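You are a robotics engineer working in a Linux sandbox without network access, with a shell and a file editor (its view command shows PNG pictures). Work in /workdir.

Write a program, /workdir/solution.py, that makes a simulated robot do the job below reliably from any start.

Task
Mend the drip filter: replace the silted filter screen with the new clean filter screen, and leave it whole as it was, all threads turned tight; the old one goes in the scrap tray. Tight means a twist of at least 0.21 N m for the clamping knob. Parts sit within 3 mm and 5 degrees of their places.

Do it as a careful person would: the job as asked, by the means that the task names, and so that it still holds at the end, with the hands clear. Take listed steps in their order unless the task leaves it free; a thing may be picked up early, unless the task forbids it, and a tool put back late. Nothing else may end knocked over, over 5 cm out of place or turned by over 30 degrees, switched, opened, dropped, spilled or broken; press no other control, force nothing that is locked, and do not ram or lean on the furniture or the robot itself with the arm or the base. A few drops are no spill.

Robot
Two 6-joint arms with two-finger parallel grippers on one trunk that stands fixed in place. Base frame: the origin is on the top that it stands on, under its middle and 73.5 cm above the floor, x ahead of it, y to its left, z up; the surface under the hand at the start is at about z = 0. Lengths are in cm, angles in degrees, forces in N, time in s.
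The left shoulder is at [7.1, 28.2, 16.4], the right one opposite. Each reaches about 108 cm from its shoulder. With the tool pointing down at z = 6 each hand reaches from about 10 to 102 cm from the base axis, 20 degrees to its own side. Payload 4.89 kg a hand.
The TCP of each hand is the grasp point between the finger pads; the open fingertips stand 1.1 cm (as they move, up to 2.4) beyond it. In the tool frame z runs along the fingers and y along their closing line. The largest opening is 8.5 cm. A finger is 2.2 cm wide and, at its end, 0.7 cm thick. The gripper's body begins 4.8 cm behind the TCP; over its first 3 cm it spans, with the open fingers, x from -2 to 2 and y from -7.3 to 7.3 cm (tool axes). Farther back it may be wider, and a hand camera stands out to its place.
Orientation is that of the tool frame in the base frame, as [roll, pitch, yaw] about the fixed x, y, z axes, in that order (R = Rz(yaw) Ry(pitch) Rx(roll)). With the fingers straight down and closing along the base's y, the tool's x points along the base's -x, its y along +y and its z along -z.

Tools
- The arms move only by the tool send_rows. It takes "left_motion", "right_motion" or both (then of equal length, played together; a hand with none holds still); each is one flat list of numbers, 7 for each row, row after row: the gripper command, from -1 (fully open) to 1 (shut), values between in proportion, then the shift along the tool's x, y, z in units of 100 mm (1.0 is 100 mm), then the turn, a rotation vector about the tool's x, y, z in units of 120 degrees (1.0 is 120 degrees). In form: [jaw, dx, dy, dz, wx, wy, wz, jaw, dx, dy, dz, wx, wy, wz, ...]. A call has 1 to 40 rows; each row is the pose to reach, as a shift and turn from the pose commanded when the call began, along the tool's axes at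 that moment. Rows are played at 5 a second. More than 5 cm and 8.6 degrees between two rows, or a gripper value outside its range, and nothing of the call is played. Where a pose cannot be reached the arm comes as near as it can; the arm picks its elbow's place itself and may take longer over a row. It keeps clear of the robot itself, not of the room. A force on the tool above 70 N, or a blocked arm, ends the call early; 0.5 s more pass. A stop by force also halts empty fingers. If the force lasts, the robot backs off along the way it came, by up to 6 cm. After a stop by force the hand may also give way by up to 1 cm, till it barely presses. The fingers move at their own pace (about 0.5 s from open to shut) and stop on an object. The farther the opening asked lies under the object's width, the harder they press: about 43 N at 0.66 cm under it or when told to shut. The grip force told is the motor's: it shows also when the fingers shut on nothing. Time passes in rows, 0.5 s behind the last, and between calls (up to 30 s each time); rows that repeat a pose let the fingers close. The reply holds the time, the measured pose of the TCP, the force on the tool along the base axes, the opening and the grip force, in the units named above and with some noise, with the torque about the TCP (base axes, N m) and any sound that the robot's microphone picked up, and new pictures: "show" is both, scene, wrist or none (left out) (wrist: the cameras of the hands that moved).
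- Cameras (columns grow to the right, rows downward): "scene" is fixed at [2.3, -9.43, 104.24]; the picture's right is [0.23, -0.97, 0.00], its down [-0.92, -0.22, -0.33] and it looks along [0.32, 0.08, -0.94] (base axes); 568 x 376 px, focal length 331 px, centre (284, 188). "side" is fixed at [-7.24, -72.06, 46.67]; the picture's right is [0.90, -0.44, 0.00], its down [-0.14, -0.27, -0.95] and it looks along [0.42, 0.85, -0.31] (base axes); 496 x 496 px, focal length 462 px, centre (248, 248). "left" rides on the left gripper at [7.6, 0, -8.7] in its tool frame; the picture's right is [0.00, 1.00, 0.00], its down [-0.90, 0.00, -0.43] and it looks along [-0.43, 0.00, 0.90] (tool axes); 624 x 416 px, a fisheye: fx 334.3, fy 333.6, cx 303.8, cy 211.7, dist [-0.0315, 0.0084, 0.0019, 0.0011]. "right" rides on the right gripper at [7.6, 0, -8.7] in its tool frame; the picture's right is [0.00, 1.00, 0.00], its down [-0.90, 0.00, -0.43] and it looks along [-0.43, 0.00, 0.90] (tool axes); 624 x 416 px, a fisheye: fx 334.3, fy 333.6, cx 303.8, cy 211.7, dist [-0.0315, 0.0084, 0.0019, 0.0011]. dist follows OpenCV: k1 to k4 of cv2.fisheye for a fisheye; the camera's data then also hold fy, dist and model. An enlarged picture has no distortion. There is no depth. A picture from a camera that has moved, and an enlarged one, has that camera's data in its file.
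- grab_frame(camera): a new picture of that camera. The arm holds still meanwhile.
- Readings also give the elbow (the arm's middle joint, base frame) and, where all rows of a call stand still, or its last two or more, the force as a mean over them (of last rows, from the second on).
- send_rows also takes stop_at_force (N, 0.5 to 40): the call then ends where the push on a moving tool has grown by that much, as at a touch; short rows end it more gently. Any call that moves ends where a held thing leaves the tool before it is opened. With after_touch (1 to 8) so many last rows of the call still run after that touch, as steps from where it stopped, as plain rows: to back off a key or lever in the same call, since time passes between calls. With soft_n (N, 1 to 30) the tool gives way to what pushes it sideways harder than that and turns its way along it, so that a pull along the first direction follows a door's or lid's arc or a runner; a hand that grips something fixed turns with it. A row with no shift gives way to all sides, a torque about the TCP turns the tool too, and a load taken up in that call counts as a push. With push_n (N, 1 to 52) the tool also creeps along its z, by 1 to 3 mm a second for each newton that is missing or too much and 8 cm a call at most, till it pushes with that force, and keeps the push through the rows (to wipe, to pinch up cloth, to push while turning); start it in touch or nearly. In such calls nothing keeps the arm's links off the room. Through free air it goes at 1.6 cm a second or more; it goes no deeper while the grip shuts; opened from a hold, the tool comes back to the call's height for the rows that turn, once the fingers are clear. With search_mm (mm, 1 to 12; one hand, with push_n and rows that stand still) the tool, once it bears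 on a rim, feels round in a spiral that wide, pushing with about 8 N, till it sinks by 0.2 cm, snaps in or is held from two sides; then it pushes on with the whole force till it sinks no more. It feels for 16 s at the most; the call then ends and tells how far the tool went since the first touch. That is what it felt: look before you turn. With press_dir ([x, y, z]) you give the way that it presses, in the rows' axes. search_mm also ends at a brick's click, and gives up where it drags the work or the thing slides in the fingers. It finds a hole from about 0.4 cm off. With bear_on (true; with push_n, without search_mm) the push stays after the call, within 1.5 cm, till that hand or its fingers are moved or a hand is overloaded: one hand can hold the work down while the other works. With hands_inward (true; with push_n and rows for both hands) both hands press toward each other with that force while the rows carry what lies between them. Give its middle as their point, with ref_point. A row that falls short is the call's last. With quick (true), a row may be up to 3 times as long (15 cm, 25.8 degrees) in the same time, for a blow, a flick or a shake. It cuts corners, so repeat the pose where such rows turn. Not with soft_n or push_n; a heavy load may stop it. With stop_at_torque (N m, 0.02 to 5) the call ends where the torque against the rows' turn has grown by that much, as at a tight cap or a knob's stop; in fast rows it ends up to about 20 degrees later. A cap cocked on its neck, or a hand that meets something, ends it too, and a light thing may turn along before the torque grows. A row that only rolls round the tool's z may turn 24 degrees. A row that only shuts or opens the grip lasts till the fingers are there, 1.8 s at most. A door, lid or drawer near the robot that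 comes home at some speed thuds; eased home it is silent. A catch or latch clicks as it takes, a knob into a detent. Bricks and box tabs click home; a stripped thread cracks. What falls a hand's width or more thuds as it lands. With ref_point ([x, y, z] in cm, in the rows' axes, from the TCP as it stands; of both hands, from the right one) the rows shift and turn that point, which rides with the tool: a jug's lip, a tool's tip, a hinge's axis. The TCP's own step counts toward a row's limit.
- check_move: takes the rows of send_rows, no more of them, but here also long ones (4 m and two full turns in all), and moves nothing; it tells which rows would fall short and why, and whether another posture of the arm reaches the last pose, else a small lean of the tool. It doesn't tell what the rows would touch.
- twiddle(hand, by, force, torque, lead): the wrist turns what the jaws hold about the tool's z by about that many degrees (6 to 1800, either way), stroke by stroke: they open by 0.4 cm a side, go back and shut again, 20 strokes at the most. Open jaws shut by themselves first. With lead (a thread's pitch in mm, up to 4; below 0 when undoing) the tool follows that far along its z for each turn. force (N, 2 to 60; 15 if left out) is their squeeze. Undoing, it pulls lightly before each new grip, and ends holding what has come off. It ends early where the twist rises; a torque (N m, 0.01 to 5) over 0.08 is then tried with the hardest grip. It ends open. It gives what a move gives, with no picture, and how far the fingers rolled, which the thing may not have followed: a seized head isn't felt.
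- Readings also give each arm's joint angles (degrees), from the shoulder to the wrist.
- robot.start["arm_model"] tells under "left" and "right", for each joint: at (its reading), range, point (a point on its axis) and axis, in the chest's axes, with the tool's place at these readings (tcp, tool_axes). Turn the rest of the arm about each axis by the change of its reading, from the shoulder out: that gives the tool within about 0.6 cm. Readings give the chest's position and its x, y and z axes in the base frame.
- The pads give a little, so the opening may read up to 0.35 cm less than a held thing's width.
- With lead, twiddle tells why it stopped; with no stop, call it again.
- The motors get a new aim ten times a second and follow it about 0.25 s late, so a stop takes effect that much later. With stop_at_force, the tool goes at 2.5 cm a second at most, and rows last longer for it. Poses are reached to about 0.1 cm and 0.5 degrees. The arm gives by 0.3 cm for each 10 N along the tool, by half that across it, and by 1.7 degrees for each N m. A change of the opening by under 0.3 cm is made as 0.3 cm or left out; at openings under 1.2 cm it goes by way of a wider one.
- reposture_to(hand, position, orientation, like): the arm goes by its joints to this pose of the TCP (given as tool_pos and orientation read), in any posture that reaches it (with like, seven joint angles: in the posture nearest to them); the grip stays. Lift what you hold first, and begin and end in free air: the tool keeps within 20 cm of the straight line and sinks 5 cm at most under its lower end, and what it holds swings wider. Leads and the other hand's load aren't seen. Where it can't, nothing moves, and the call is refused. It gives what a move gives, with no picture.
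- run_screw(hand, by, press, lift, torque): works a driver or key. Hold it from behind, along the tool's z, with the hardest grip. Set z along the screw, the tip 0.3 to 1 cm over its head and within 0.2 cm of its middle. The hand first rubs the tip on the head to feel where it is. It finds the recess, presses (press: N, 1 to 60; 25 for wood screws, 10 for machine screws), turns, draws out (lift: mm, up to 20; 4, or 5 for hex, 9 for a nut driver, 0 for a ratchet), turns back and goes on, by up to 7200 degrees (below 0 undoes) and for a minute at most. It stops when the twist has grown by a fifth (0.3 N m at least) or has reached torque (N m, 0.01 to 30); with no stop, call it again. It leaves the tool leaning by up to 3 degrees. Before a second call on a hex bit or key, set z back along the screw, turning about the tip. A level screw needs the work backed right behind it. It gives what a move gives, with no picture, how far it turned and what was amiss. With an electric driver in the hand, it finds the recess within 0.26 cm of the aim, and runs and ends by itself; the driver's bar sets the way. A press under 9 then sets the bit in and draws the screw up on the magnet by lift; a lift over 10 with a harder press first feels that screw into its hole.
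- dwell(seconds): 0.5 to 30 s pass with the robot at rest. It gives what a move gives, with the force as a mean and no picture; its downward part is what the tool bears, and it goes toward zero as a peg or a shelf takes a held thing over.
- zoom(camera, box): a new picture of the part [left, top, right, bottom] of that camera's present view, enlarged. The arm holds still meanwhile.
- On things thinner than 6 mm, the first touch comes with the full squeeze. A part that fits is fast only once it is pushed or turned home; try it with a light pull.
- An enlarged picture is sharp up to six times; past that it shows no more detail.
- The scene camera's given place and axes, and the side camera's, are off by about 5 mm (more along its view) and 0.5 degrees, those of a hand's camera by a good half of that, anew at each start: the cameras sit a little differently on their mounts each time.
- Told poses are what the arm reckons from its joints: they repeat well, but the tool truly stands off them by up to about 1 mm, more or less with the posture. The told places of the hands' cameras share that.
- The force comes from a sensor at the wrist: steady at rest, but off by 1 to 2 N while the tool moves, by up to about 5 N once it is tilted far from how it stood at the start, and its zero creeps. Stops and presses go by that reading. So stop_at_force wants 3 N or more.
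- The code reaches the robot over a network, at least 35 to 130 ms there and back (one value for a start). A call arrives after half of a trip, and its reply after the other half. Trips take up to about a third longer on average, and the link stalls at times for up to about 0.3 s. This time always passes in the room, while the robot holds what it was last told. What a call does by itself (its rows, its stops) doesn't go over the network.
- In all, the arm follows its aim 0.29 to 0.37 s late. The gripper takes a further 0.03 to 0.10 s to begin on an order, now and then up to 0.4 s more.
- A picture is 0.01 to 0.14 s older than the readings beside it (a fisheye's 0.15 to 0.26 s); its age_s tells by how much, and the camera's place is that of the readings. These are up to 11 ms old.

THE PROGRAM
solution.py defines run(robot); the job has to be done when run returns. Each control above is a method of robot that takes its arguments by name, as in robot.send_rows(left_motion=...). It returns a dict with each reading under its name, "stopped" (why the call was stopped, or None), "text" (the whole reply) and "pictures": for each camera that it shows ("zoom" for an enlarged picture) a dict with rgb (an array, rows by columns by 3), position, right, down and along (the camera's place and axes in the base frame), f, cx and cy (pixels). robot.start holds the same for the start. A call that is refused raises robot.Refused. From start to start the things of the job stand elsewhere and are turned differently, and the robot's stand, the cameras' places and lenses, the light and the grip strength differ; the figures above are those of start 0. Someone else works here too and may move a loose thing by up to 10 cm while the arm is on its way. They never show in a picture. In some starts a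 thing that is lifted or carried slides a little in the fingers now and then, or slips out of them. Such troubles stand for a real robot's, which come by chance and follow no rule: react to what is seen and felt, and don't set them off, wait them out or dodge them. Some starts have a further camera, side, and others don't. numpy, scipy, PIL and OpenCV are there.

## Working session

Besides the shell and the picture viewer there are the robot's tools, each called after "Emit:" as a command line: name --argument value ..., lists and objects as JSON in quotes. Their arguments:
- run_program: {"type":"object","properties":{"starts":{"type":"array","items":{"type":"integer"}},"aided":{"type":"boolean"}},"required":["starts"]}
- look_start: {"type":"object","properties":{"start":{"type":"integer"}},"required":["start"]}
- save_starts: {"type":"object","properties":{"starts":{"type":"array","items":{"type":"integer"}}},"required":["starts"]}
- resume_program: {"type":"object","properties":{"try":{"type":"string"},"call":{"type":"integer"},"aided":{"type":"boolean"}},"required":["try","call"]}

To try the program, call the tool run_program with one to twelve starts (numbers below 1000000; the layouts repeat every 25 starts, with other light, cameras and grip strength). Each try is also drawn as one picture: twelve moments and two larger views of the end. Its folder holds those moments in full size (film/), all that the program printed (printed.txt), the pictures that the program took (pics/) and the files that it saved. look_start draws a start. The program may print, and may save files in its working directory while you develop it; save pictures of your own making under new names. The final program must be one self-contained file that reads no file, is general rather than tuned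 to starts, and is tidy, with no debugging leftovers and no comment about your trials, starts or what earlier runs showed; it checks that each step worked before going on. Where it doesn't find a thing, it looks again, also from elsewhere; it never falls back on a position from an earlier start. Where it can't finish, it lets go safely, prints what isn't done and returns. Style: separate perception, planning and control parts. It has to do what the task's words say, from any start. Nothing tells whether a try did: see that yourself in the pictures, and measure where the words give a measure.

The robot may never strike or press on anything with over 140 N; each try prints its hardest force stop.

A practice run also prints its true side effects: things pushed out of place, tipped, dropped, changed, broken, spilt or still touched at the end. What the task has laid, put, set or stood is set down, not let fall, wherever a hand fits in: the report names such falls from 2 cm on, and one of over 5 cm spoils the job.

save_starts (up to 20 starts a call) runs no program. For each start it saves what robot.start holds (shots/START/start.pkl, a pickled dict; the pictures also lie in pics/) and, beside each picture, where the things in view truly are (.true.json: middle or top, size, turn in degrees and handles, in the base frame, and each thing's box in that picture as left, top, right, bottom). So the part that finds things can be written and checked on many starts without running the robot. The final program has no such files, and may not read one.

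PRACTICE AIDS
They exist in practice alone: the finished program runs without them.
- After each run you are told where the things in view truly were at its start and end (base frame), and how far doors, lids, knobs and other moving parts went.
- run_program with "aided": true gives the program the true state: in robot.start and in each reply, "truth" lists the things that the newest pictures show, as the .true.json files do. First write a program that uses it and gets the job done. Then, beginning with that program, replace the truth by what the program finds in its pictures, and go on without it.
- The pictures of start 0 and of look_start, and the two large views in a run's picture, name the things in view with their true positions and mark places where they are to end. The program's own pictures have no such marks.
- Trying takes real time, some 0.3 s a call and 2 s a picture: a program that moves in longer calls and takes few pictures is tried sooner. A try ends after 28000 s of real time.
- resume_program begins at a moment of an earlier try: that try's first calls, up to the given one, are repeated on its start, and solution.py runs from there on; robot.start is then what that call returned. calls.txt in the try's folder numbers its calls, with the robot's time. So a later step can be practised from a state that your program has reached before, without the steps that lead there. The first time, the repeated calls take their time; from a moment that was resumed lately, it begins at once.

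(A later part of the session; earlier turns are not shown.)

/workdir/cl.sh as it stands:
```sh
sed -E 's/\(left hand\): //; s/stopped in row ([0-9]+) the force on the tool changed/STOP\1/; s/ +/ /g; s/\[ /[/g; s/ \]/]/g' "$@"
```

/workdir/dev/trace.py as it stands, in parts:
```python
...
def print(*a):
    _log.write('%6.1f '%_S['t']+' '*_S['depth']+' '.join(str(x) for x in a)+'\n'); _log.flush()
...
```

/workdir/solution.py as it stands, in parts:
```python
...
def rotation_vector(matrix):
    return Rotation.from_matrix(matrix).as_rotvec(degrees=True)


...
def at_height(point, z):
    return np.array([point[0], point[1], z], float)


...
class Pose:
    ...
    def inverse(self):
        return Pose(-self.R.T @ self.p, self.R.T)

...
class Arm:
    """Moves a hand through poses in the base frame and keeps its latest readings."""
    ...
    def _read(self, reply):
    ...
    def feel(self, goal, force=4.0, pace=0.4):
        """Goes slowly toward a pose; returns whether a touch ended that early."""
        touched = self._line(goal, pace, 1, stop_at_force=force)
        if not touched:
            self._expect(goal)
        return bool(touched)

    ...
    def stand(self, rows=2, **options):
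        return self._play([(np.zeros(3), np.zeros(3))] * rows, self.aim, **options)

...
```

```bash
cd /workdir; cat src/40_plan.py src/80_run.py
```

```text
# ======================================================================================
# Planning: the arm's kinematics, the bench's solids, grasps and free places
# ======================================================================================


FINGER_REACH = 2.3  # how far the fingertips stand beyond the TCP
SAFE_HEIGHT = 20.0  # what is above this passes over everything on the board
EASY_REACH = 66.0   # how far from the shoulder the plumb hand works at ease
CAMERA_PLACE = np.array([7.6, 0.0, -8.7])
YAWS = sorted(range(-165, 181, 15), key=abs)


def pointing_down(yaw=0.0, lean=0.0):
    """A tool orientation. At yaw 0 the camera is on the robot's side; a lean lifts it."""
    return rotation(yaw * UP) @ rotation([0, lean, 0]) @ np.diag([-1.0, 1.0, -1.0])


def yaw_and_swing(R):
    """Splits a tool orientation into a yaw and the turn that then takes its axis off the plumb."""
    swing = rotation_onto(-UP, R[:, 2])
    return heading_of(-(swing.T @ R)[:, 0]), rotation_vector(swing)


class Linkage:
    """An arm's joints and links."""

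    def __init__(self, start, side):
        model = start["arm_model"][side]
        chest = Pose(np.array(start["chest position"], float), np.array(start["chest axes"], float).T)
        self.at, self.range = np.array(model["at"], float), np.array(model["range"], float)
        self.points, self.axes = chest.apply(model["point"]), np.array(model["axis"], float) @ chest.R.T
        tool_axes = Rotation.from_matrix(np.array(model["tool_axes"], float).T).as_matrix()
        self.tool = chest @ Pose(np.array(model["tcp"], float), tool_axes)

    def forward(self, joints):
        """The tool's pose, and each joint's point and axis."""
        moved, points, axes = Pose(np.zeros(3)), [], []
        turns = rotation(self.axes * (joints - self.at)[:, None])
        for point, axis, turn in zip(self.points, self.axes, turns):
            points.append(moved.apply(point))
            axes.append(moved.R @ axis)
            moved = moved @ Pose(point - turn @ point, turn)
        return moved @ self.tool, np.array(points), np.array(axes)

    def solve(self, goal, near):
        """Joint angles for a tool pose, in the posture of `near`; None if there are none."""
        joints = np.array(near, float)
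        for _ in range(40):
            tool, points, axes = self.forward(joints)
            error = np.concatenate([goal.p - tool.p, 0.5 * rotation_vector(goal.R @ tool.R.T)])
            if np.linalg.norm(error) < 0.05:
                joints[6] = (joints[6] + 180) % 360 - 180
                room = np.minimum(joints - self.range[:, 0], self.range[:, 1] - joints)
                return joints if np.delete(room, 2).min() > 4 else None
            jacobian = np.concatenate([np.radians(np.cross(axes, tool.p - points)), 0.5 * axes], axis=1)
            step = jacobian @ np.linalg.solve(jacobian.T @ jacobian + 1e-3 * np.eye(6), error)
            joints += step / max(1, np.abs(step).max() / 15)
        return None

    def is_folded(self, joints):
        """Whether the wrist is so near the arm's foot that a leaning hand may bring it against the shoulder."""
        _, points, _ = self.forward(joints)
        return level_distance(points[4], points[0]) < 16

    def spheres(self, joints):
        """The arm from its shoulder to its wrist, as middles and radii."""
        _, points, axes = self.forward(joints)
        outward = unit(np.dot(points[1] - points[0], axes[1]) * axes[1])
        elbow = points[3] + outward * np.dot(points[1] - points[3], outward)
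        bones = ((points[1], elbow, 8.0), (points[3], points[4], 5.5), (points[4], points[5], 5.5))
        middles = np.concatenate([np.linspace(a, b, 6) for a, b, _ in bones])
        return middles, np.repeat([radius for *_, radius in bones], 6)


def hand_spheres(opening):
    """The hand in its own frame, as middles and radii that include the room each needs."""
    pad, knuckle = opening / 2 + 0.35, 3.2 + opening / 4
    spheres = [(x, y, z, 0.45) for x in (-0.75, 0.75) for y in (-pad, pad) for z in (FINGER_REACH - 0.35, 0.5, -0.9)]
    spheres += [(0, y, -2.0, 1.4) for y in (-pad - 0.7, pad + 0.7)]
    spheres += [(0, y, -3.9, 1.7) for y in (-pad - 1.4, pad + 1.4)]
    spheres += [(0, y, -6.8, 2.3) for y in np.linspace(-knuckle, knuckle, 5)]
    spheres += [(0, 0, z, 4.5) for z in (-11, -15)] + [(0, 0, z, 5.5) for z in (-19.5, -24.5)]
    spheres += [(8.2, 0, -9.9, 2.8), (5.0, 0, -11.5, 2.5)]
    spheres = np.array(spheres)
    return spheres[:, :3], spheres[:, 3]


def past_fingers(tool, opening, points):
    """Those of the points that the hand's camera sees past the fingers."""
    middles, radii = hand_spheres(opening)
    fingers = middles[:, 2] > CAMERA_PLACE[2]
    rays = unit(tool.inverse().apply(points) - CAMERA_PLACE)
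    misses = np.linalg.norm(np.cross(rays[:, None], middles[fingers] - CAMERA_PLACE), axis=-1) - radii[fingers]
    return points[misses.min(axis=1) > 0.5]


@dataclass
class Solid:
    """A box, or a cylinder about its z, given by its middle and its half sizes."""
    pose: Pose
    half: tuple
    round: bool = False

    @classmethod
    def standing(cls, pose, half, top, round=False):
        return cls(Pose(at_height(pose.p, top - 20), pose.R), (*half, 20), round)

    @classmethod
    def ball(cls, middle, radius):
        return cls(Pose(middle), (radius, radius, radius), True)

    @classmethod
    def of(cls, shape, pose):
        return cls(Pose(shape.middle(pose), pose.R), (shape.radius, shape.radius, shape.height / 2), True)

    def distance(self, points):
        local = np.abs(self.pose.inverse().apply(points))
        beyond = local - self.half
        if self.round:
            beyond = np.stack([np.hypot(local[..., 0], local[..., 1]) - self.half[0], beyond[..., 2]], axis=-1)
        return np.linalg.norm(np.maximum(beyond, 0), axis=-1) + np.minimum(beyond.max(axis=-1), 0)


ROBOT_SOLIDS = (Solid.standing(Pose(np.array([1.0, 0, 0])), (7, 7), 14, True),
                Solid(Pose(np.array([-3.0, 0, 40])), (4, 4, 40), True),
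                *(Solid.standing(Pose(np.array([6.0, y, 0])), (10, 10), 10, True) for y in (-42, 42)))


class Bench:
    """What is known of where things are."""

    def __init__(self):
        self.board = self.wall = self.head = self.tray = None
        self.fixtures = list(ROBOT_SOLIDS)
        self.stack = [SILTED, CONE, HOUSING, KNOB]  # the parts in their places on the rod
        self.loose = {}                             # the poses of other parts, as last seen

    def seat(self, part):
        return Pose(at_height(self.head.p, part.seat))

    def pose_of(self, part):
        return self.seat(part) if part in self.stack else self.loose.get(part)

    def forget(self, part):
        self.loose.pop(part, None)
        if part in self.stack:
            self.stack.remove(part)

    def add_leaflet(self, foot):
        lean, half_width = rotation([0, 28, 0]), LEAFLET_WIDTH / 2 + 2
        self.fixtures += [Solid(Pose(foot + lean @ [8, 0, 15], lean), (8, half_width, 16)),
                          Solid.standing(Pose(foot + [17, 0, 0]), (15, half_width), 3)]

    def add_wall(self, y):
        self.wall = Solid(Pose(np.array([0, y + 20, 0])), (200, 20, 200))
        self.fixtures.append(self.wall)

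    def surroundings(self, part):
        """The round things that may hide some of a part."""
        return [(other, self.seat(other)) for other in (CUP, ROD, *self.stack) if other is not part]

    def is_round_rod(self, part, pose):
        inside = pose.inverse().apply(at_height(self.head.p, min(ROD_TIP, pose.p[2] + 1.0)))
        return np.hypot(*inside[:2]) < part.radius and pose.tilt < UPRIGHT and ROD.seat - 1 < pose.p[2] < ROD_TIP + 0.3

    def floors(self):
        return [Solid.standing(Pose(np.zeros(3)), (200, 200), 0),
                Solid.standing(self.board, BOARD_HALF, BOARD_TOP),
                Solid.standing(self.head, PLATE_HALF, PLATE_TOP),
                Solid.standing(self.tray, TRAY_HALF, TRAY_FLOOR)]

    def on_ground(self, places):
        """The places, set on whatever is under them."""
        places = np.array(places, float)
        places[..., 2] = 0
        tops = [(floor.pose.p[2] + floor.half[2]) * (floor.distance(places - UP) < 0) for floor in self.floors()]
        places[..., 2] = np.max(tops, axis=0)
        return places

    def furniture(self):
        """The solids that are no parts."""
        pipes = self.head @ Pose(PIPE_HEIGHT * UP, rotation([0, 90, 0]))
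        solids = [*self.fixtures, Solid(pipes, (COLLAR_RADIUS, COLLAR_RADIUS, PIPE_REACH), True),
                  Solid.standing(self.head, (5.5, 2.4), PIPE_HEIGHT),
                  Solid.standing(self.head, (CUP.radius, CUP.radius), CUP.seat + CUP.height, True)]
        for side in (*np.diag(TRAY_HALF - 0.2), *-np.diag(TRAY_HALF - 0.2)):
            solids.append(Solid.standing(self.tray @ Pose(at_height(side, 0)), TRAY_HALF - np.abs(side), TRAY_RIM))
        return solids

    def obstacles(self, without=None):
        solids, pose = self.furniture(), self.pose_of(without)
        if pose is None or not self.is_round_rod(without, pose):
            solids += [Solid.of(part, self.seat(part)) for part in (ROD, *self.stack)]
        return solids + [Solid.of(part, pose) for part, pose in self.loose.items() if part is not without]

    def open_ground(self):
        """Places where a part may have come to rest."""
        places = self.on_ground(bench_grid(0.8))
        return places[(gap(self.furniture(), places + 2.8 * UP) > 0) & (gap(self.floors()[1:], places) < 11)]


def gap(solids, middles, radii=0.0):
    """For each of the spheres, the free room round it."""
    return np.min([solid.distance(middles) for solid in solids], axis=0) - radii


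def opening_for(part):
    return 2 * part.radius * (1 + part.lobes) + 1.4


def lean_for(hold):
    """The hand's lean that stands a held part upright, or else, if that is too much, lays it level."""
    lean = float(np.degrees(np.arctan2(hold.axis[0], -hold.axis[2])))
    return lean - 90 * np.sign(lean) if abs(lean) > 78 else lean


def resting_on(point, part, hold, R):
    """The tool pose, of about the orientation R, at which the held part rests on a point."""
    if angle_between(R @ hold.axis, UP) < 45:
        R = rotation_onto(R @ hold.axis, UP) @ R
    lowest = (hold.apply(part.outline()) @ R.T)[:, 2].min()
    return Pose(point - at_height(R @ part.middle(hold), lowest), R)


def is_in_tray(part, pose, tray):
    outline = tray.inverse().apply(pose.apply(part.outline()))
    return np.all(np.abs(outline[:, :2]) < TRAY_HALF + 0.3) and outline[:, 2].min() < TRAY_FLOOR + 0.6


class Planner:
    """Chooses poses for the working arm."""

    def __init__(self, bench, arm):
        self.bench, self.linkage, self.posture = bench, arm.linkage, arm.joints
        self.refused = []  # poses that the arm turned out not to reach
        self.shunned = []  # places where a part could not be set down

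    def joints_at(self, tool):
        return self.linkage.solve(tool, self.posture)

    def room(self, tool, opening, without=None):
        """How near the arm and the hand, as it shuts, come to any obstacle; below 0 where the pose will not do."""
        if any(level_distance(tool.p, pose.p) < 6 and tool.turn_to(pose) < 40 for pose in self.refused):
            return -np.inf
        obstacles = self.bench.obstacles(without)
        room = min(gap(obstacles, tool.apply(middles), radii).min()
                   for middles, radii in map(hand_spheres, (opening, opening - 1.8)))
        if room < 0:
            return room
        postures = self.joints_at(tool), self.joints_at(Pose(at_height(tool.p, SAFE_HEIGHT + 8), tool.R))
        if any(joints is None or tool.tilt < 160 and self.linkage.is_folded(joints) for joints in postures):
            return -np.inf
        middles, radii = self.linkage.spheres(postures[0])
        return min(room, gap(obstacles[len(ROBOT_SOLIDS):] + self.bench.floors(), middles, radii).min(),
                   gap(ROBOT_SOLIDS, middles[-6:], radii[-6:]).min())

    def roomiest(self, tools, opening, without=None, enough=1.5):
        """The first of the tool poses with enough room, else the one with the most."""
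        best, most = None, 0.0
        for tool in tools:
            room = self.room(tool, opening, without)
            if room > most:
                best, most = tool, room
            if room > enough:
                break
        if best is None:
            raise Trouble("there is no room for the hand")
        return best

    def over_floor(self, tool, opening):
        """The tool pose, raised as far as the hand needs to clear what is under it."""
        middles, radii = hand_spheres(opening)
        return tool.shifted(max(0.0, 0.12 - gap(self.bench.floors(), tool.apply(middles), radii).min()) * UP)

    def grasps_from_above(self, part, pose):
        lean = rotation_onto(UP, pose.axis) if pose.tilt > 2 else np.eye(3)
        for yaw in YAWS:
            yield self.over_floor(Pose(pose.apply(part.grip * UP), lean @ pointing_down(yaw)), opening_for(part))

    def grasps_to_turn(self, part, pose):
        """Leaning grasps on a fallen part, from which the hand can give it a quarter turn toward upright."""
        upside_down, opening = pose.tilt > 110, opening_for(part)
        turn = pose.tilt - 90 * upside_down
        pinch = pose.apply((part.height - part.pinch if upside_down and part.is_long else part.pinch) * UP)
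        sides = YAWS if pose.tilt > 172 else [heading_of(pose.axis)]
        for share, camera_up, side in itertools.product((0.5, 0.4, 0.6, 0.3, 0.7), (1, -1), sides):
            R = pointing_down(side + 90 - 90 * camera_up, camera_up * share * turn)
            tool = self.over_floor(Pose(pinch - (0.8 if part.is_long else 1.4) * R[:, 2], R), opening)
            hold, (across, _, along) = tool.inverse() @ pose, tool.inverse().apply(pinch)
            turned = resting_on(at_height(self.bench.board.p, PLATE_TOP), part, hold, pointing_down(0, lean_for(hold)))
            drop = self.over_floor(turned, opening).p[2] - turned.p[2]
            if abs(across) < 0.85 and along < FINGER_REACH - 0.3 and drop < (0.2 if part.is_long else 1.4):
                yield tool

    def grasps_to_shift(self, part, pose):
        """Plumb grasps on a fallen part, good only for taking it to a place with more room."""
        for share, turn in itertools.product((0.5, 0.3, 0.7, 0.15, 0.85), (0, 180)):
            point = pose.apply(share * part.height * UP) + 0.8 * UP
            yield self.over_floor(Pose(point, pointing_down(heading_of(pose.axis) + turn)), opening_for(part))

    def grasp(self, part, pose, cramped=True):
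        if pose.tilt < UPRIGHT:
            return self.roomiest(self.grasps_from_above(part, pose), opening_for(part), part)
        try:
            return self.roomiest(self.grasps_to_turn(part, pose), opening_for(part), part, enough=0.6)
        except Trouble:
            if not cramped:
                raise
            return self.roomiest(self.grasps_to_shift(part, pose), opening_for(part), part)

    def set_down(self, part, hold, place):
        """The tool pose at which the held part, or else a fingertip, just rests on a place."""
        tools = (resting_on(place, part, hold, pointing_down(yaw, lean_for(hold))) for yaw in YAWS)
        return self.roomiest((self.over_floor(tool, opening_for(part)) for tool in tools), opening_for(part), part)

    def sees(self, tool, target, part):
        """Whether the line from the hand's camera to a target passes the arm and the obstacles."""
        joints = self.joints_at(tool)
        if joints is None:
            return False
        sight = np.linspace(tool.apply(CAMERA_PLACE), target, 10)[1:-2]
        shoulder = [Solid.ball(middle, radius) for middle, radius in zip(*self.linkage.spheres(joints))][:3]
        return gap(self.bench.obstacles(part) + shoulder, sight).min() > 0.5

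    def viewpoint(self, target, z, offset, opening, part=None):
        """A plumb hand at a height, its TCP ahead of and beside the target by `offset`, seen from its camera."""
        tools = [Pose(at_height(target, z) + rotation(yaw * UP) @ at_height(offset, 0), pointing_down(yaw)) for yaw in YAWS]
        clear = (tool for tool in tools if self.sees(tool, target, part))
        return self.roomiest(itertools.chain(clear, tools), opening, part)

    def free_places(self, part, hold):
        """Places on the board to set the held part down and take it again; the roomy and near ones first."""
        bench = self.bench
        places = bench.board.apply(grid(*(np.arange(5 - half, half - 5, 2.0) for half in BOARD_HALF), BOARD_TOP))
        obstacles = bench.obstacles(part) + bench.floors()[2:] + [Solid.ball(place, 2.0) for place in self.shunned]
        room = np.min([gap(obstacles, places), gap(obstacles, places + 9 * UP) - 2,
                       gap(ROBOT_SOLIDS, places) - 6, bench.wall.distance(places) - 16], axis=0)
        merit = np.minimum(room, 10) - 0.1 * np.linalg.norm(places - bench.head.p, axis=1)
        for cramped, place in itertools.product((False, True), places[peaks(places, merit + 100 * (room > 3), 12, 5.0, 50)]):
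            try:
                self.grasp(part, self.set_down(part, hold, place) @ hold, cramped)
            except Trouble:
                continue
            yield place

    def place_in_tray(self):
        """The tray's middle, or a place on its near side where the middle is a long stretch for the arm."""
        way = at_height(self.linkage.points[1] - self.bench.tray.p, 0)
        return at_height(self.bench.tray.p + unit(way) * np.clip(np.linalg.norm(way) - EASY_REACH, 0, 2.5), TRAY_FLOOR)

    def path(self, start, joints, goal):
        """Poses between two high ones that keep the wrist within its range and the hand off the robot."""
        end = self.joints_at(goal)
        if end is None:
            raise OutOfReach(goal)
        (yaw, swing), (last_yaw, last_swing) = yaw_and_swing(start.R), yaw_and_swing(goal.R)
        wrist_turn = (end[6] - end[0]) - (joints[6] - joints[0])
        turn = wrist_turn + (last_yaw - yaw - wrist_turn + 180) % 360 - 180
        near_robot = min(start.p[0], goal.p[0]) < 18 and level_distance(start.p, goal.p) > 8
        count = max(int(abs(turn) / 80) + 1, 2 * near_robot)
        poses = []
        for share in np.arange(1, count) / count:
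            point = start.p + share * (goal.p - start.p)
            point[0] = max(point[0], 24.0) if near_robot else point[0]
            R = rotation(swing + share * (last_swing - swing)) @ pointing_down(yaw + share * turn)
            poses.append(Pose(point, R))
        return poses + [goal]


# ======================================================================================
# The job
# ======================================================================================

ATTEMPTS = 10
SPARE_ARM_PATH = (((45, -45, 52), -25), ((32, -70, 58), -65), ((19.3, -78, 62), -90))
REST_POSE = Pose(np.array([42.0, 30.0, 38.0]), pointing_down())


class Job:
    def __init__(self, robot):
        self.bench = Bench()
        self.arm, self.spare_arm = Arm(robot, "left"), Arm(robot, "right")
        self.pilot = Pilot(self.arm, Planner(self.bench, self.arm))
        self.scout = Scout(Eye(robot, self.arm), self.pilot, self.bench)
        self.fitter = Fitter(self.scout)

    def steps(self):
        fitter = self.fitter
        return [("clear the other arm away", self.make_room),
                ("find the things", self.scout.survey),
                ("calibrate the camera", self.scout.calibrate),
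                ("take off the clamping knob", lambda: self.bring(KNOB, fitter.park)),
                ("take off the housing", lambda: self.bring(HOUSING, fitter.park)),
                ("take off the pressure cone", lambda: self.bring(CONE, fitter.park)),
                ("put the silted screen in the scrap tray", lambda: self.bring(SILTED, fitter.scrap)),
                ("fit the clean screen", lambda: self.bring(CLEAN, fitter.put_on_rod)),
                ("fit the pressure cone", lambda: self.bring(CONE, fitter.put_on_rod)),
                ("fit the housing", lambda: self.bring(HOUSING, fitter.put_on_rod)),
                ("screw the clamping knob tight", fitter.screw_on),
                ("see that the silted screen is still in the tray", self.check_scrap)]

    def make_room(self):
        """Swings the arm that is not needed out to its own side."""
        spare = self.spare_arm
        spare.raise_to(45.0)
        for point, yaw in SPARE_ARM_PATH:
            spare.move(Pose(np.array(point, float), pointing_down(yaw)), rest=0)
        self.bench.fixtures += [Solid.ball(*sphere) for sphere in zip(*spare.linkage.spheres(spare.joints))][:2]
        self.arm.raise_to(40.0)

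    def bring(self, part, deliver):
        self.fitter.take(part)
        deliver()

    def check_scrap(self):
        if self.pilot.load or not self.fitter.is_scrapped():
            self.bring(SILTED, self.fitter.scrap)

    def attempt(self, name, step):
        """Tries a step until it has worked; returns whether it has."""
        for _ in range(ATTEMPTS):
            try:
                step()
                return True
            except Trouble as trouble:
                print(f"While trying to {name}: {trouble}.")
                self.recover(trouble)
        return False

    def recover(self, trouble):
        if isinstance(trouble, OutOfReach):
            self.pilot.planner.refused.append(trouble.pose)
        for _ in range(3):
            try:
                return self.fitter.recover(isinstance(trouble, Slipped))
            except Trouble as further_trouble:
                trouble = further_trouble

    def withdraw(self):
        """Sets down what is still held, and takes the hand clear."""
        if self.pilot.load:
            self.fitter.park()
        self.pilot.travel(REST_POSE)

    def do(self):
        steps = self.steps()
        while steps and self.attempt(*steps[0]):
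            print(f"Done: {steps.pop(0)[0]}.")
        if not self.attempt("take the hand clear", self.withdraw):
            steps.append(("take the hand clear", self.withdraw))
        print("Not done: " + "; ".join(name for name, _ in steps) if steps else "The filter is mended.")


def run(robot):
    Job(robot).do()
```

```bash
cd /workdir; ls runs/046_start830; sed -n 250,275p runs/046_start830/calls.txt | cut -c1-260; cat dev/trace.py; cat build.sh; cat sec.sh
```

```text
calls.txt
d001_grab_frame.pkl
d002_zoom.pkl
d003_zoom.pkl
d004_zoom.pkl
d005_zoom.pkl
d006_zoom.pkl
d007_zoom.pkl
d008_zoom.pkl
d009_zoom.pkl
d010_zoom.pkl
d011_zoom.pkl
d012_zoom.pkl
d013_zoom.pkl
d014_grab_frame.pkl
d015_zoom.pkl
d016_zoom.pkl
d017_zoom.pkl
d018_zoom.pkl
d019_zoom.pkl
d020_zoom.pkl
d021_grab_frame.pkl
d022_zoom.pkl
d023_zoom.pkl
d024_zoom.pkl
d025_zoom.pkl
d026_zoom.pkl
d027_zoom.pkl
d028_grab_frame.pkl
d029_zoom.pkl
d030_zoom.pkl
d031_zoom.pkl
d032_zoom.pkl
d033_zoom.pkl
d034_zoom.pkl
d035_grab_frame.pkl
d036_zoom.pkl
d037_zoom.pkl
d038_zoom.pkl
d039_grab_frame.pkl
d040_grab_frame.pkl
d041_zoom.pkl
d042_zoom.pkl
d043_zoom.pkl
d044_zoom.pkl
d045_zoom.pkl
d046_zoom.pkl
d047_zoom.pkl
d048_zoom.pkl
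d049_zoom.pkl
d050_zoom.pkl
d051_zoom.pkl
d052_grab_frame.pkl
d053_zoom.pkl
d054_zoom.pkl
d055_zoom.pkl
d056_zoom.pkl
d057_zoom.pkl
d058_zoom.pkl
d059_zoom.pkl
d060_zoom.pkl
d061_zoom.pkl
d062_zoom.pkl
d063_zoom.pkl
d064_zoom.pkl
d065_zoom.pkl
d066_zoom.pkl
d067_zoom.pkl
d068_zoom.pkl
d069_zoom.pkl
d070_zoom.pkl
d071_zoom.pkl
d072_zoom.pkl
d073_zoom.pkl
d074_zoom.pkl
d075_zoom.pkl
d076_zoom.pkl
d077_zoom.pkl
d078_zoom.pkl
d079_zoom.pkl
d080_zoom.pkl
d081_zoom.pkl
d082_zoom.pkl
d083_zoom.pkl
d084_zoom.pkl
d085_zoom.pkl
d086_zoom.pkl
d087_zoom.pkl
d088_zoom.pkl
d089_zoom.pkl
d090_zoom.pkl
d091_zoom.pkl
d092_zoom.pkl
d093_zoom.pkl
d094_zoom.pkl
d095_zoom.pkl
d096_zoom.pkl
d097_zoom.pkl
d098_grab_frame.pkl
d099_zoom.pkl
d100_zoom.pkl
d101_zoom.pkl
d102_zoom.pkl
d103_zoom.pkl
d104_zoom.pkl
d105_zoom.pkl
d106_grab_frame.pkl
film
film.png
log.txt
pics
printed.txt
solution.py
250 364.5 s send_rows
251 364.5 s zoom
252 370.0 s send_rows
253 371.2 s send_rows
254 371.3 s check_move
255 373.5 s send_rows
256 373.6 s zoom
257 374.9 s send_rows
258 377.0 s send_rows
259 379.2 s send_rows
260 380.3 s send_rows
261 382.2 s send_rows
262 383.4 s send_rows
263 383.5 s zoom
264 384.6 s send_rows
265 384.7 s check_move
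266 386.9 s send_rows
267 387.0 s zoom
268 388.4 s send_rows
269 389.6 s send_rows
270 391.7 s send_rows
271 393.9 s send_rows
272 394.9 s send_rows
273 396.8 s send_rows
274 398.7 s send_rows
275 399.9 s send_rows

# ---- dev tracing
import pickle as _pk, time as _time, traceback as _tb
np.set_printoptions(precision=2,suppress=True,linewidth=200)
_log=open('log.txt','w'); _S=dict(t=0,n=0,truth={},depth=0)
def print(*a):
    _log.write('%6.1f '%_S['t']+' '*_S['depth']+' '.join(str(x) for x in a)+'\n'); _log.flush()
_TN={'clamping knob':'clamping knob','housing':'filter housing','pressure cone':'pressure cone','clean screen':'clean filter screen','silted screen':'silted filter screen','rod':'filter head'}
def _err(shape,pose):
    t=_S['truth'].get(_TN.get(shape.name))
    if not t: return ''
    return 'err %s true tilt %s'%(shape.middle(pose)-t['centre'],t['tilt'])
class _Robot:
    def __init__(s,r): s._r=r; s.start=r.start
    def __getattr__(s,k):
        f=getattr(s._r,k)
        if k=='Refused': return f
        def g(**kw):
            r=f(**kw); _S['t']=r.get('clock',_S['t']); _S['last']=r
            if r.get('pictures'):
                _S['truth']={t['name']:t for t in r.get('truth',[])}; _S['n']+=1
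                j=_S['job']
                _pk.dump(dict(pic=list(r['pictures'].values())[0],truth=r.get('truth'),tool=(j.arm.pose.p,j.arm.pose.R),gain=j.scout.eye.gain,mount=j.scout.eye.mount and (j.scout.eye.mount.p,j.scout.eye.mount.R),head=j.bench.head and (j.bench.head.p,j.bench.head.R)),open('d%03d_%s.pkl'%(_S['n'],k),'wb'))
            if k=='send_rows' and r['stopped'] and 'left_motion' in kw: print('  stop:',r['stopped'][11:40],r['left_tool_pos'],r['left_contact_force'],r['left_moment'],r['left_gripper_width'])
            return r
        return g
def _wrap(cls,name,after=None):
    f=getattr(cls,name)
    def g(self,*a,**k):
        if not after: print(name,*[x.name for x in a if isinstance(x,Shape)]); _S['depth']+=1
        try: r=f(self,*a,**k)
        finally:
            if not after: _S['depth']-=1
        if after: print(name,after(self,r,*a))
        return r
    setattr(cls,name,g)
def _wrapf(name,after):
    f=globals()[name]
    def g(*a,**k):
        r=f(*a,**k); t=after(r,*a)
        if t: print(name,t)
        return r
    globals()[name]=g
_wrapf('fit_near',lambda r,v,sh,*a: v.dist is None and '#%d %s %.2f %s tilt %.1f %s'%(_S['n'],sh.name,r.score,sh.middle(r.pose),r.pose.tilt,_err(sh,r.pose)))
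_wrapf('fit_held',lambda r,v,sh,tool,ex: '#%d %s %.2f moved %s swing %.1f tilt %.1f %s'%(_S['n'],sh.name,r.score,tool.R.T@(sh.middle(r.pose)-sh.middle(ex)),angle_between(r.pose.axis,ex.axis),r.pose.tilt,_err(sh,r.pose)))
_wrapf('solve_mount',lambda r,s,g: len(s)==8 and '%s %s %s err %.3f'%(r[0].p,rotation_vector(r[0].R),r[1],r[2]))
_wrapf('sightings',lambda r,v,sh,*a: '#%d %s '%(_S['n'],sh.name)+' '.join('%s'%(sh.middle(f).round(1)) for f in r[:3])+' true %s'%(_S['truth'].get(_TN[sh.name]) or {}).get('centre'))
_wrapf('find_plan',lambda r,*a: '#%d %s'%(_S['n'],r and (r.p,round(heading_of(r.R[:,0])))))
_wrapf('find_leaflet',lambda r,*a: str(r))
for _m in 'pick_up set_down put_on_rod unscrew start_thread run_down tighten recover'.split(): _wrap(Fitter,_m)
_wrap(Fitter,'shut_on',lambda s,r,p:'w %.2f F %s'%(s.arm.width,s.arm.force))
_wrap(Fitter,'stroke',lambda s,r,*a:'%s F %s M %s'%(s.arm.pose.p,s.arm.force,s.arm.moment))
_wrap(Fitter,'lower_to',lambda s,r,*a:'%s underside %s rod %s F %s'%(r,s.pilot.load_pose.p,s.bench.head.p[:2],s.arm.force))
_wrap(Arm,"twist_to",lambda s,r,*n:'%s rolled %s'%(r,_S['last'].get('fingers rolled')))
_wrapf('fit_anyhow',lambda r,v,sh,*a: '#%d %s %.2f ev %.0f col %.2f %s tilt %.1f hd %.0f %s'%(_S['n'],sh.name,r.score,r.evidence,max(colour_share(x,sh,r.pose)[0] for x in v),sh.middle(r.pose),r.pose.tilt,heading_of(r.pose.axis),_err(sh,r.pose)))
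_wrap(Scout,'is_bare_board',lambda s,r,p,*a:'%s %s'%(p,r))
def run(robot):
    r=_Robot(robot); j=_S['job']=Job(r); j.robot=r
    try: DEV(j) if 'DEV' in globals() else j.do()
    except Exception: print(_tb.format_exc())
#!/bin/bash
# usage: build.sh files... -> solution.py
cat "$@" > /workdir/solution.py; python3 -m py_compile /workdir/solution.py && wc -l /workdir/solution.py
awk -v a=$3 -v b=$4 '$1>=a && $1<=b' runs/$1_start$2/log.txt | ./cl.sh | cut -c1-190
```

```bash
cd /workdir; cat src/60_scout.py; cat dev/x11.py
```

```text
# ======================================================================================
# Control: going to look
# ======================================================================================

OVERVIEWS = ((40, 6, 52), (28, -10, 50), (30, 28, 50), (46, 34, 50))
CALIBRATION_POSES = (((0, 0, 30), 0), ((7.6, 0, 28), 0), ((7.6, 0, 22.5), 0), ((0, 6, 24), 0), ((0, -6, 24), 0),
                     ((0, 0, 22.5), -90), ((0, 0, 22.5), 90), ((0, 0, 22.5), 0))
SIDE_LOOKS = ((-2, 0), (5, 9), (5, -9), (6, 0))
STRAIGHT_DOWN = CAMERA_PLACE[:2]  # the offset that puts the camera right over what it looks at


def is_convincing(fit, in_full_view=True):
    """A part that is seen from the side, or past the fingers, shows its edges less well."""
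    return fit.score > (0.55 if in_full_view else 0.4)


class Scout:
    """Takes the hand's camera where it can see, and keeps the bench's record up to date."""

    def __init__(self, eye, pilot, bench):
        self.eye, self.pilot, self.arm, self.bench = eye, pilot, pilot.arm, bench

    # ---- the things that stay

    def overviews(self, places=OVERVIEWS):
        """Wide pictures straight down on the bench, from one place after another."""
        R = pointing_down(lean=25.5)
        for place in places:
            tool = Pose(np.array(place, float) - R @ CAMERA_PLACE, R)
            if self.pilot.planner.joints_at(tool) is not None:
                self.pilot.travel(tool)
                yield self.eye.wide()

    def ground_in_sight(self):
        return past_fingers(self.arm.pose, self.arm.width, self.bench.open_ground())

    def note_board(self, view):
        """Sets the camera's colours by the board, and notes it and what stands round it; returns whether it showed."""
        bench = self.bench
        view.gain = self.eye.gain = white_balance(view)
        bench.board = find_plan(view, BOARD_PLAN, 0.3)
        if bench.board:
            far_end, left_end = bench.board.p[:2] + np.abs(bench.board.R[:2, :2]) @ BOARD_HALF
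            bench.add_wall(find_wall(view, left_end))
            if (leaflet := find_leaflet(view, far_end - 1)) is not None:
                bench.add_leaflet(leaflet)
        return bool(bench.board)

    def survey(self):
        bench = self.bench
        for view in self.overviews():
            if not (bench.board or self.note_board(view)):
                continue
            bench.head = bench.head or find_plan(view, HEAD_PLAN, 0.6)
            bench.tray = bench.tray or find_plan(view, TRAY_PLAN, 0.8)
            if bench.head and bench.tray:
                for pose in sightings(view, CLEAN, self.ground_in_sight())[:1]:
                    bench.loose[CLEAN] = pose
                return
        raise Trouble("the board, the filter or the scrap tray was not found")

    def find_head(self):
        for view in self.overviews():
            if head := find_plan(view, HEAD_PLAN, 0.6):
                self.bench.head = head
                return
        raise Trouble("the filter was not found")

    def follow_head(self, view):
        """Notes where the filter stands, if a wide picture shows that it has been shifted."""
        head = find_plan(view, HEAD_PLAN, 0.6)
        if head and level_distance(head.p, self.bench.head.p) > 1.0:
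            self.bench.head = head

    def find_tray(self):
        self.pilot.look_at(self.bench.tray.p, (5, 0), z=30.0)
        for view in itertools.chain([self.eye.wide()], self.overviews()):
            if tray := find_plan(view, TRAY_PLAN, 0.8):
                self.bench.tray = tray
                return
        raise Trouble("the scrap tray was not found")

    def note_rod(self, point):
        self.bench.head = Pose(at_height(point, 0), self.bench.head.R)

    def find_rod(self):
        """Measures the rod's place from straight above it."""
        for attempt in range(3):
            if attempt:
                self.find_head()
            seat = self.bench.seat(ROD)
            self.pilot.look_at(ROD.top(seat), STRAIGHT_DOWN)
            fit = fit_near(self.eye.close_up(ROD.top(seat)[None], 1.9), ROD, seat, 1.3)
            if fit.score > 0.65:
                return self.note_rod(fit.pose.p)
        raise Trouble("the rod was not found")

    def calibrate(self):
        """Learns how the camera sits on the hand by looking at the clamping knob from all round."""
        knob, seen = self.bench.seat(KNOB), []
        for offset, yaw in CALIBRATION_POSES:
            self.pilot.travel(Pose(at_height(knob.p, 0) + offset, pointing_down(yaw)))
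            view = self.eye.close_up(knob.apply(KNOB.outline()), 1.2)
            fit = fit_near(view, KNOB, knob, 1.6)
            if fit.score < 0.3:
                break
            bore = refine([view], KNOB_BORE, fit.pose, (0.2, 0.2, 0, 0, 0, 0), reaches=(6, 4, 3))
            seen.append((view, view.project(KNOB.top(bore.pose))))
            self.eye.mount, top, error = solve_mount(seen, knob.p)
            knob = Pose(at_height(top, KNOB.seat))
            if len(seen) == len(CALIBRATION_POSES) and error < 0.03:
                return self.note_rod(top)
        self.eye.mount = None
        self.find_head()
        raise Trouble("the views of the clamping knob do not agree")

    def is_bare_board(self, place, radius):
        self.pilot.look_at(place, STRAIGHT_DOWN)
        view, points = self.eye.wide(), place + shift_grid([1, 0, 0], [0, 1, 0], radius, 0.5)
        load = cv2.convexHull(view.project(self.pilot.load_pose.apply(self.pilot.load.outline())).astype(np.float32))
        pixels = view.project(points)
        hidden = np.array([cv2.pointPolygonTest(load, tuple(pixel), True) > -4 for pixel in pixels])
        return np.maximum(sample(view.colour("wood"), pixels), hidden).mean() > 0.9

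    # ---- the parts

    def confirm(self, part, pose, reach, between_fingers=False):
        """The part's pose, if a close-up from here shows it near the given one; else None."""
        view = self.eye.close_up(pose.apply(part.outline()), reach)
        fit = fit_near(view, part, pose, reach, 0.3, 2.0, self.bench.surroundings(part))
        return fit.pose if is_convincing(fit, pose.tilt < UPRIGHT and not between_fingers) else None

    def look_for(self, part, pose):
        self.pilot.look_at(part.middle(pose), part=part)
        return self.confirm(part, pose, 1.8)

    def examine(self, part, middle):
        """The part's pose, in whatever posture, if views from three sides show it near a point; else None."""
        views = []
        for offset in SIDE_LOOKS:
            if len(views) < 3:
                with contextlib.suppress(Trouble):
                    self.pilot.look_at(middle, offset, part=part)
                    views.append(self.eye.close_up(middle[None], part.height / 2 + 3.5))
        if len(views) < 2:
            return None
        fit = fit_anyhow(views, part, middle, 1.8, self.bench.surroundings(part))
        if fit.score < 0.5 or max(colour_share(view, part, fit.pose)[0] for view in views) < 0.35:
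            return None
        return part.flipped(fit.pose) if part is SILTED and fit.pose.tilt > 90 else fit.pose

    def search(self, part):
        """Looks for a part on the bench and on the rod: first under the hand, then all over."""
        bench, tried = self.bench, []
        here = np.clip(self.arm.pose.p + [4, 0, 0], [28, -14, 42], [44, 40, 42])
        self.arm.open(WIDEST)
        for view in self.overviews((here, *OVERVIEWS)):
            self.follow_head(view)
            poses = sightings(view, part, self.ground_in_sight(), lying=True)
            if colour_share(view, part, bench.seat(part))[0] > 0.25:
                poses.insert(0, bench.seat(part))
            for middle in map(part.middle, poses):
                if sum(np.linalg.norm(middle - other) < 1.5 for other in tried) < 2:
                    tried.append(middle)
                    if pose := self.examine(part, middle):
                        return pose
        raise Trouble(f"the {part.name} was not found")

    def find_part(self, part):
        """The part's pose; the hand is left at a safe height over it."""
        bench = self.bench
        known = bench.pose_of(part)
        bench.loose.pop(part, None)
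        pose = known and self.look_for(part, known)
        if not pose and part in bench.stack:
            self.find_head()
            pose = self.look_for(part, bench.seat(part))
        if not pose:
            bench.forget(part)
            pose = self.search(part)
        if part in bench.stack:
            self.note_rod(pose.p)
        else:
            bench.loose[part] = pose
        return pose

    def check_hold(self):
        """Measures how the held part sits in the fingers; returns whether the picture showed that."""
        part, tool, expected = self.pilot.load, self.arm.pose, self.pilot.load_pose
        if self.arm.width < part.radius:
            raise Slipped(f"the {part.name} is no longer in the fingers")
        fit = fit_held(self.eye.close_up(expected.apply(part.outline()), 0.9), part, tool, expected)
        if seen := is_convincing(fit, self.pilot.holds_from_above):
            self.pilot.hold = tool.inverse() @ fit.pose
        return seen



# ---- dev: the filter is dragged by its knob during the last step
def DEV(j):
    import builtins
    a,P=j.arm,j.pilot
    rng=np.random.default_rng(int(abs(a.pose.p[0]*100+j.spare_arm.pose.p[1]*1000))%100000)
    mode=rng.choice(['tight','run']); st=dict(done=False,n=0)
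    def drag():
        st['done']=True
        h=rng.uniform(0,360); d=rng.uniform(2,4)
        a.shut(); goal=a.aim.shifted(rotation(h*UP)@[d,0,0]).shifted(0.1*UP)
        a._line(goal,0.3,1); a.open(6); P.rise(); a.shut()
        builtins.print('dragged (%s) %.1f cm'%(mode,d)); print('FORCED DRAG',mode,d,h)
        raise Trouble('forced')
    roll=Arm.roll
    def myroll(s,deg,*x,**k):
        r=roll(s,deg,*x,**k)
        if not st['done']:
            if mode=='tight' and deg==FINAL_TURN: drag()
            if mode=='run' and 'stop_at_torque' in k:
                st['n']+=1
                if st['n']==3: drag()
        return r
    Arm.roll=myroll
    j.do()
    for l in open('log.txt'):
        if any(w in l for w in('While','Not done','mended','twist_to')): builtins.print(l.strip()[:150])
```

```bash
cd /workdir; ./sec.sh 046 830 360 530 | head -120; cat runs/046_start830/printed.txt | head -30
```

```text
 364.5 fit_anyhow #55 pressure cone 0.78 ev 247 col 0.96 [29.72 42.09 1.73] tilt 0.2 hd 37 err [-0.08 -0.01 0.03] true tilt 0
 373.5 fit_near #56 pressure cone 0.94 [29.76 42.1 1.67] tilt 0.1 err [-0.04 -0. -0.03] true tilt 0
 377.0 While trying to fit the pressure cone: the hand cannot get to [29.8 42.1 3.4] that way.
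 377.0 recover
 380.3 pick_up pressure cone
 383.4 fit_near #57 pressure cone 0.98 [29.72 42.09 1.65] tilt 0.1 err [-0.08 -0.01 -0.05] true tilt 0
 386.9 fit_near #58 pressure cone 0.87 [29.75 42.1 1.67] tilt 0.1 err [-0.05 -0. -0.03] true tilt 0
 391.7 While trying to fit the pressure cone: the hand cannot get to [29.8 42.1 3.4] that way.
 391.7 recover
 394.9 pick_up pressure cone
 399.9 fit_near #59 pressure cone 0.98 [29.78 42.09 1.61] tilt 0.1 err [-0.02 -0.01 -0.09] true tilt 0
 404.7 fit_near #60 pressure cone 0.83 [29.76 42.12 1.65] tilt 0.1 err [-0.04 0.02 -0.05] true tilt 0
 409.4 While trying to fit the pressure cone: the hand cannot get to [29.8 42.1 3.5] that way.
 409.4 recover
 412.9 pick_up pressure cone
 419.1 fit_near #61 pressure cone 0.99 [29.72 42.07 1.62] tilt 0.1 err [-0.08 -0.03 -0.08] true tilt 0
 425.2 fit_near #62 pressure cone 0.96 [29.73 42.08 1.67] tilt 0.1 err [-0.07 -0.02 -0.03] true tilt 0
 428.4 While trying to fit the pressure cone: the hand cannot get to [29.7 42.1 3.5] that way.
 428.4 recover
 431.9 pick_up pressure cone
 439.9 fit_near #63 pressure cone 0.94 [29.76 42.12 1.61] tilt 0.1 err [-0.04 0.02 -0.09] true tilt 0
 443.5 fit_near #64 pressure cone 0.90 [29.77 42.11 1.65] tilt 0.1 err [-0.03 0.01 -0.05] true tilt 0
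 447.0 While trying to fit the pressure cone: the hand cannot get to [29.8 42.1 3.5] that way.
 447.0 recover
 450.3 pick_up pressure cone
 459.6 fit_near #65 pressure cone 0.99 [29.71 42.09 1.63] tilt 0.2 err [-0.09 -0.01 -0.07] true tilt 0
 463.1 fit_near #66 pressure cone 0.94 [29.75 42.13 1.64] tilt 0.1 err [-0.05 0.03 -0.06] true tilt 0
 469.1 While trying to fit the pressure cone: the hand cannot get to [29.8 42.1 3.4] that way.
 469.1 recover
 472.4 pick_up pressure cone
 483.5 fit_near #67 pressure cone 0.98 [29.7 42.13 1.6] tilt 0.1 err [-0.1 0.03 -0.1] true tilt 0
 488.3 fit_near #68 pressure cone 0.88 [29.75 42.11 1.68] tilt 0.1 err [-0.05 0.01 -0.02] true tilt 0
 493.2 fit_near #69 pressure cone 0.86 [29.75 42.14 1.66] tilt 0.2 err [-0.05 0.04 -0.04] true tilt 0
 494.6 stop: row 2 the force [29.8, 42.07, 4.87] [0.5, -0.1, 1.1] [-0.01, 0.02, -0.02] 0.0
 494.6 While trying to fit the pressure cone: the fingers did not shut on the pressure cone.
 494.6 recover
 498.9 pick_up pressure cone
 500.2 fit_near #70 pressure cone 0.98 [29.9 42.25 1.62] tilt 0.1 err [-0. -0.05 -0.08] true tilt 0
 505.0 fit_near #71 pressure cone 0.88 [29.93 42.27 1.67] tilt 0.1 err [0.03 -0.03 -0.03] true tilt 0
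 508.6 fit_near #72 pressure cone 0.87 [29.93 42.27 1.7] tilt 0.2 err [0.03 -0.03 -0.] true tilt 0
 510.6 shut_on w 3.37 F [0.5 0.2 0.4]
 514.3 fit_held #73 pressure cone 0.91 moved [0. -0.01 0.01] swing 0.1 tilt 0.4 err [0.03 -0.03 -0.01] true tilt 0
 514.3 put_on_rod
 521.1 fit_near #74 rod 0.94 [34.11 12. 12.15] tilt 0.0 err [0.01 -0. 2.75] true tilt 0
 521.1 fit_held #75 pressure cone 0.90 moved [0. -0. -0.] swing 0.1 tilt 0.3 err [0. 0.01 -0.08] true tilt 0
 524.3 fit_held #76 pressure cone 0.91 moved [-0. -0. 0.] swing 0.1 tilt 0.2 err [-0.06 0.03 -0.04] true tilt 0
 529.6 stop: row 13 the force [34.12, 12.0, 17.31] [0.6, 0.0, 1.3] [-0.02, 0.07, 0.0] 3.37
 529.6 lower_to True underside [34.13 12. 14.36] rod [34.11 12.] F [0.6 0. 1.3]
dragged (tight) 2.9 cm
341.8 While trying to fit the pressure cone: the pressure cone is no longer where it was.
377.0 While trying to fit the pressure cone: the hand cannot get to [29.8 42.1  3.4] that way.
391.7 While trying to fit the pressure cone: the hand cannot get to [29.8 42.1  3.4] that way.
409.4 While trying to fit the pressure cone: the hand cannot get to [29.8 42.1  3.5] that way.
428.4 While trying to fit the pressure cone: the hand cannot get to [29.7 42.1  3.5] that way.
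447.0 While trying to fit the pressure cone: the hand cannot get to [29.8 42.1  3.5] that way.
469.1 While trying to fit the pressure cone: the hand cannot get to [29.8 42.1  3.4] that way.
494.6 While trying to fit the pressure cone: the fingers did not shut on the pressure cone.
731.1  twist_to True rolled 9.0
743.1  twist_to True rolled 0.0
760.4 While trying to screw the clamping knob tight: forced.
818.3  twist_to True rolled 0.0
830.3  twist_to True rolled 0.0
857.0 The filter is mended.
```

```bash
cd /workdir; cp solution.py dev/keep_clean.py; cat > dev/x12.py <<'EOF'


def run(robot):
    a = Arm(robot, "left") if "arm_model" in robot.start else None
    if a is None:
        class A(Arm):
            def __init__(s, robot, side):
                s.robot, s.side = robot, side
                s._read(robot.start); s.aim = s.pose; s.opening = s.width
        a = A(robot, "left")
    print(robot.start["text"])
    send = robot.send_rows
    class R:
        Refused = robot.Refused
        def send_rows(s, **k):
            r = send(**k); print("ROWS", len(k["left_motion"]) // 7, {x: k[x] for x in k if x != "left_motion"}); print(r["text"]); return r
    a.robot = R()
    goal = Pose(at_height(a.pose.p, 3.4), a.pose.R)
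    step = a.aim.inverse() @ goal
    row = [float(x) for x in (0, *step.p / 10, *rotation_vector(step.R) / 120)]
    print(robot.check_move(left_motion=row)["text"])
    try:
        a.feel(goal)
    except Trouble as t:
        print("TROUBLE", t)
    a.stand(2)
    a.stand(2)
    robot.grab_frame(camera="scene")
    robot.grab_frame(camera="left")
EOF
./build.sh src/*.py dev/x12.py
```

```text
1870 /workdir/solution.py
```

Emit:
resume_program --try "046_start830" --call 257

```text
start 830: the program ran to its end; ended at 379 s after 6 calls; force stops 0; side effects: none; picture: runs/047_start830/film.png
truly, at the start (base frame, cm): filter head middle [34.2, 12.0, 9.4], turned -64.0 degrees; clean filter screen middle [18.9, -15.8, 4.9], turned -33.0 degrees; filter housing middle [34.2, 12.0, 11.6], turned -64.0 degrees; clamping knob middle [34.2, 12.0, 17.5], turned -64.0 degrees; filter scrap top [42.2, -22.3, 1.3], turned -89.0 degrees; drip filter leaflet middle [64.9, -7.7, 13.3], turned -90.0 degrees; scrap tray middle [42.2, -22.3, 2.2], turned -89.0 degrees; filter parts board middle [34.6, 8.5, 0.5], turned -89.0 degrees
truly, at the end (base frame, cm): filter head middle [34.1, 12.0, 9.4], turned -64.0 degrees; clean filter screen middle [34.2, 12.0, 10.4], turned -33.0 degrees; pressure cone middle [29.8, 42.1, 1.7], turned -64.0 degrees; filter housing middle [24.5, -3.8, 6.1], turned -65.0 degrees; clamping knob middle [45.9, 24.7, 1.7], turned 178.0 degrees; silted filter screen middle [42.1, -22.4, 5.3], turned -64.0 degrees; filter scrap top [42.2, -22.3, 1.3], turned -89.0 degrees; filter parts board middle [34.6, 8.5, 0.5], turned -89.0 degrees; basil seed tin lid middle [66.0, 59.2, 1.8], turned 95.0 degrees

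left_contact_force: [0.4, 0.2, 0.4]
left_moment: [-0.03, 0.06, 0.0]
left_gripper_width: 4.79
left_finger_force: 0.0
left_joint angles: [-34.3, -27.5, 0.0, 158.9, 131.3, 90.0, -34.4]
left_elbow: [-9.8, 30.39, 54.11]
left hand out of reach, approached as far as the arm can: row 7 (row 7: the arm would meet the robot's body; short by 0.6 cm and 0.0 degrees)
right_tool_pos: [19.4, -77.91, 62.14]
right_orientation: [-179.6, 0.5, 90.0]
right_contact_force: [0.3, -0.3, 0.1]
right_moment: [0.05, 0.02, 0.03]
right_gripper_width: 8.51
right_finger_force: 0.0
right_joint angles: [-89.8, -3.1, 0.0, 48.7, 46.1, 90.4, 0.2]
right_elbow: [6.69, -39.7, 58.78]
left joints allow a turn about the tool's z of: [140.0, 0.0]
chest position: [-0.01, 0.02, 16.41]
chest axes: [[1.0, 0.0, 0.0], [0.0, 1.0, 0.0], [0.0, 0.0, 1.0]]
ROWS 2 {}
clock: 378.1
left_tool_pos: [29.84, 42.06, 3.94]
left_orientation: [-180.0, -0.1, 179.9]
left_contact_force: [0.3, 0.3, 0.3]
left_mean force: [0.34, 0.26, 0.34]
left_moment: [-0.04, 0.04, 0.0]
left_gripper_width: 4.79
left_finger_force: 0.2
left_joint angles: [-34.3, -27.5, 0.0, 158.9, 131.3, 90.0, -34.4]
left_elbow: [-9.8, 30.39, 54.11]
right_tool_pos: [19.4, -77.91, 62.14]
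right_orientation: [-179.6, 0.5, 90.0]
right_contact_force: [0.5, -0.4, 0.0]
right_mean force: [0.4, -0.39, 0.04]
right_moment: [0.06, 0.04, 0.02]
right_gripper_width: 8.51
right_finger_force: 0.0
right_joint angles: [-89.8, -3.1, 0.0, 48.7, 46.1, 90.4, 0.2]
right_elbow: [6.69, -39.7, 58.78]
left joints allow a turn about the tool's z of: [140.0, 0.0]
chest position: [-0.01, 0.02, 16.41]
chest axes: [[1.0, 0.0, 0.0], [0.0, 1.0, 0.0], [0.0, 0.0, 1.0]]
ROWS 2 {}
clock: 379.1
left_tool_pos: [29.84, 42.06, 3.94]
left_orientation: [-180.0, -0.1, 179.9]
left_contact_force: [0.3, 0.4, 0.4]
left_mean force: [0.33, 0.27, 0.33]
left_moment: [-0.07, 0.05, 0.0]
left_gripper_width: 4.79
left_finger_force: 0.0
left_joint angles: [-34.3, -27.5, 0.0, 158.9, 131.3, 90.0, -34.4]
left_elbow: [-9.8, 30.39, 54.11]
right_tool_pos: [19.4, -77.91, 62.14]
right_orientation: [-179.6, 0.5, 90.0]
right_contact_force: [0.4, -0.3, 0.0]
right_mean force: [0.4, -0.42, 0.03]
right_moment: [0.05, 0.04, 0.02]
right_gripper_width: 8.51
right_finger_force: 0.1
right_joint angles: [-89.8, -3.1, 0.0, 48.7, 46.1, 90.4, 0.2]
right_elbow: [6.69, -39.7, 58.78]
left joints allow a turn about the tool's z of: [140.0, 0.0]
chest position: [-0.01, 0.02, 16.41]
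chest axes: [[1.0, 0.0, 0.0], [0.0, 1.0, 0.0], [0.0, 0.0, 1.0]]
```

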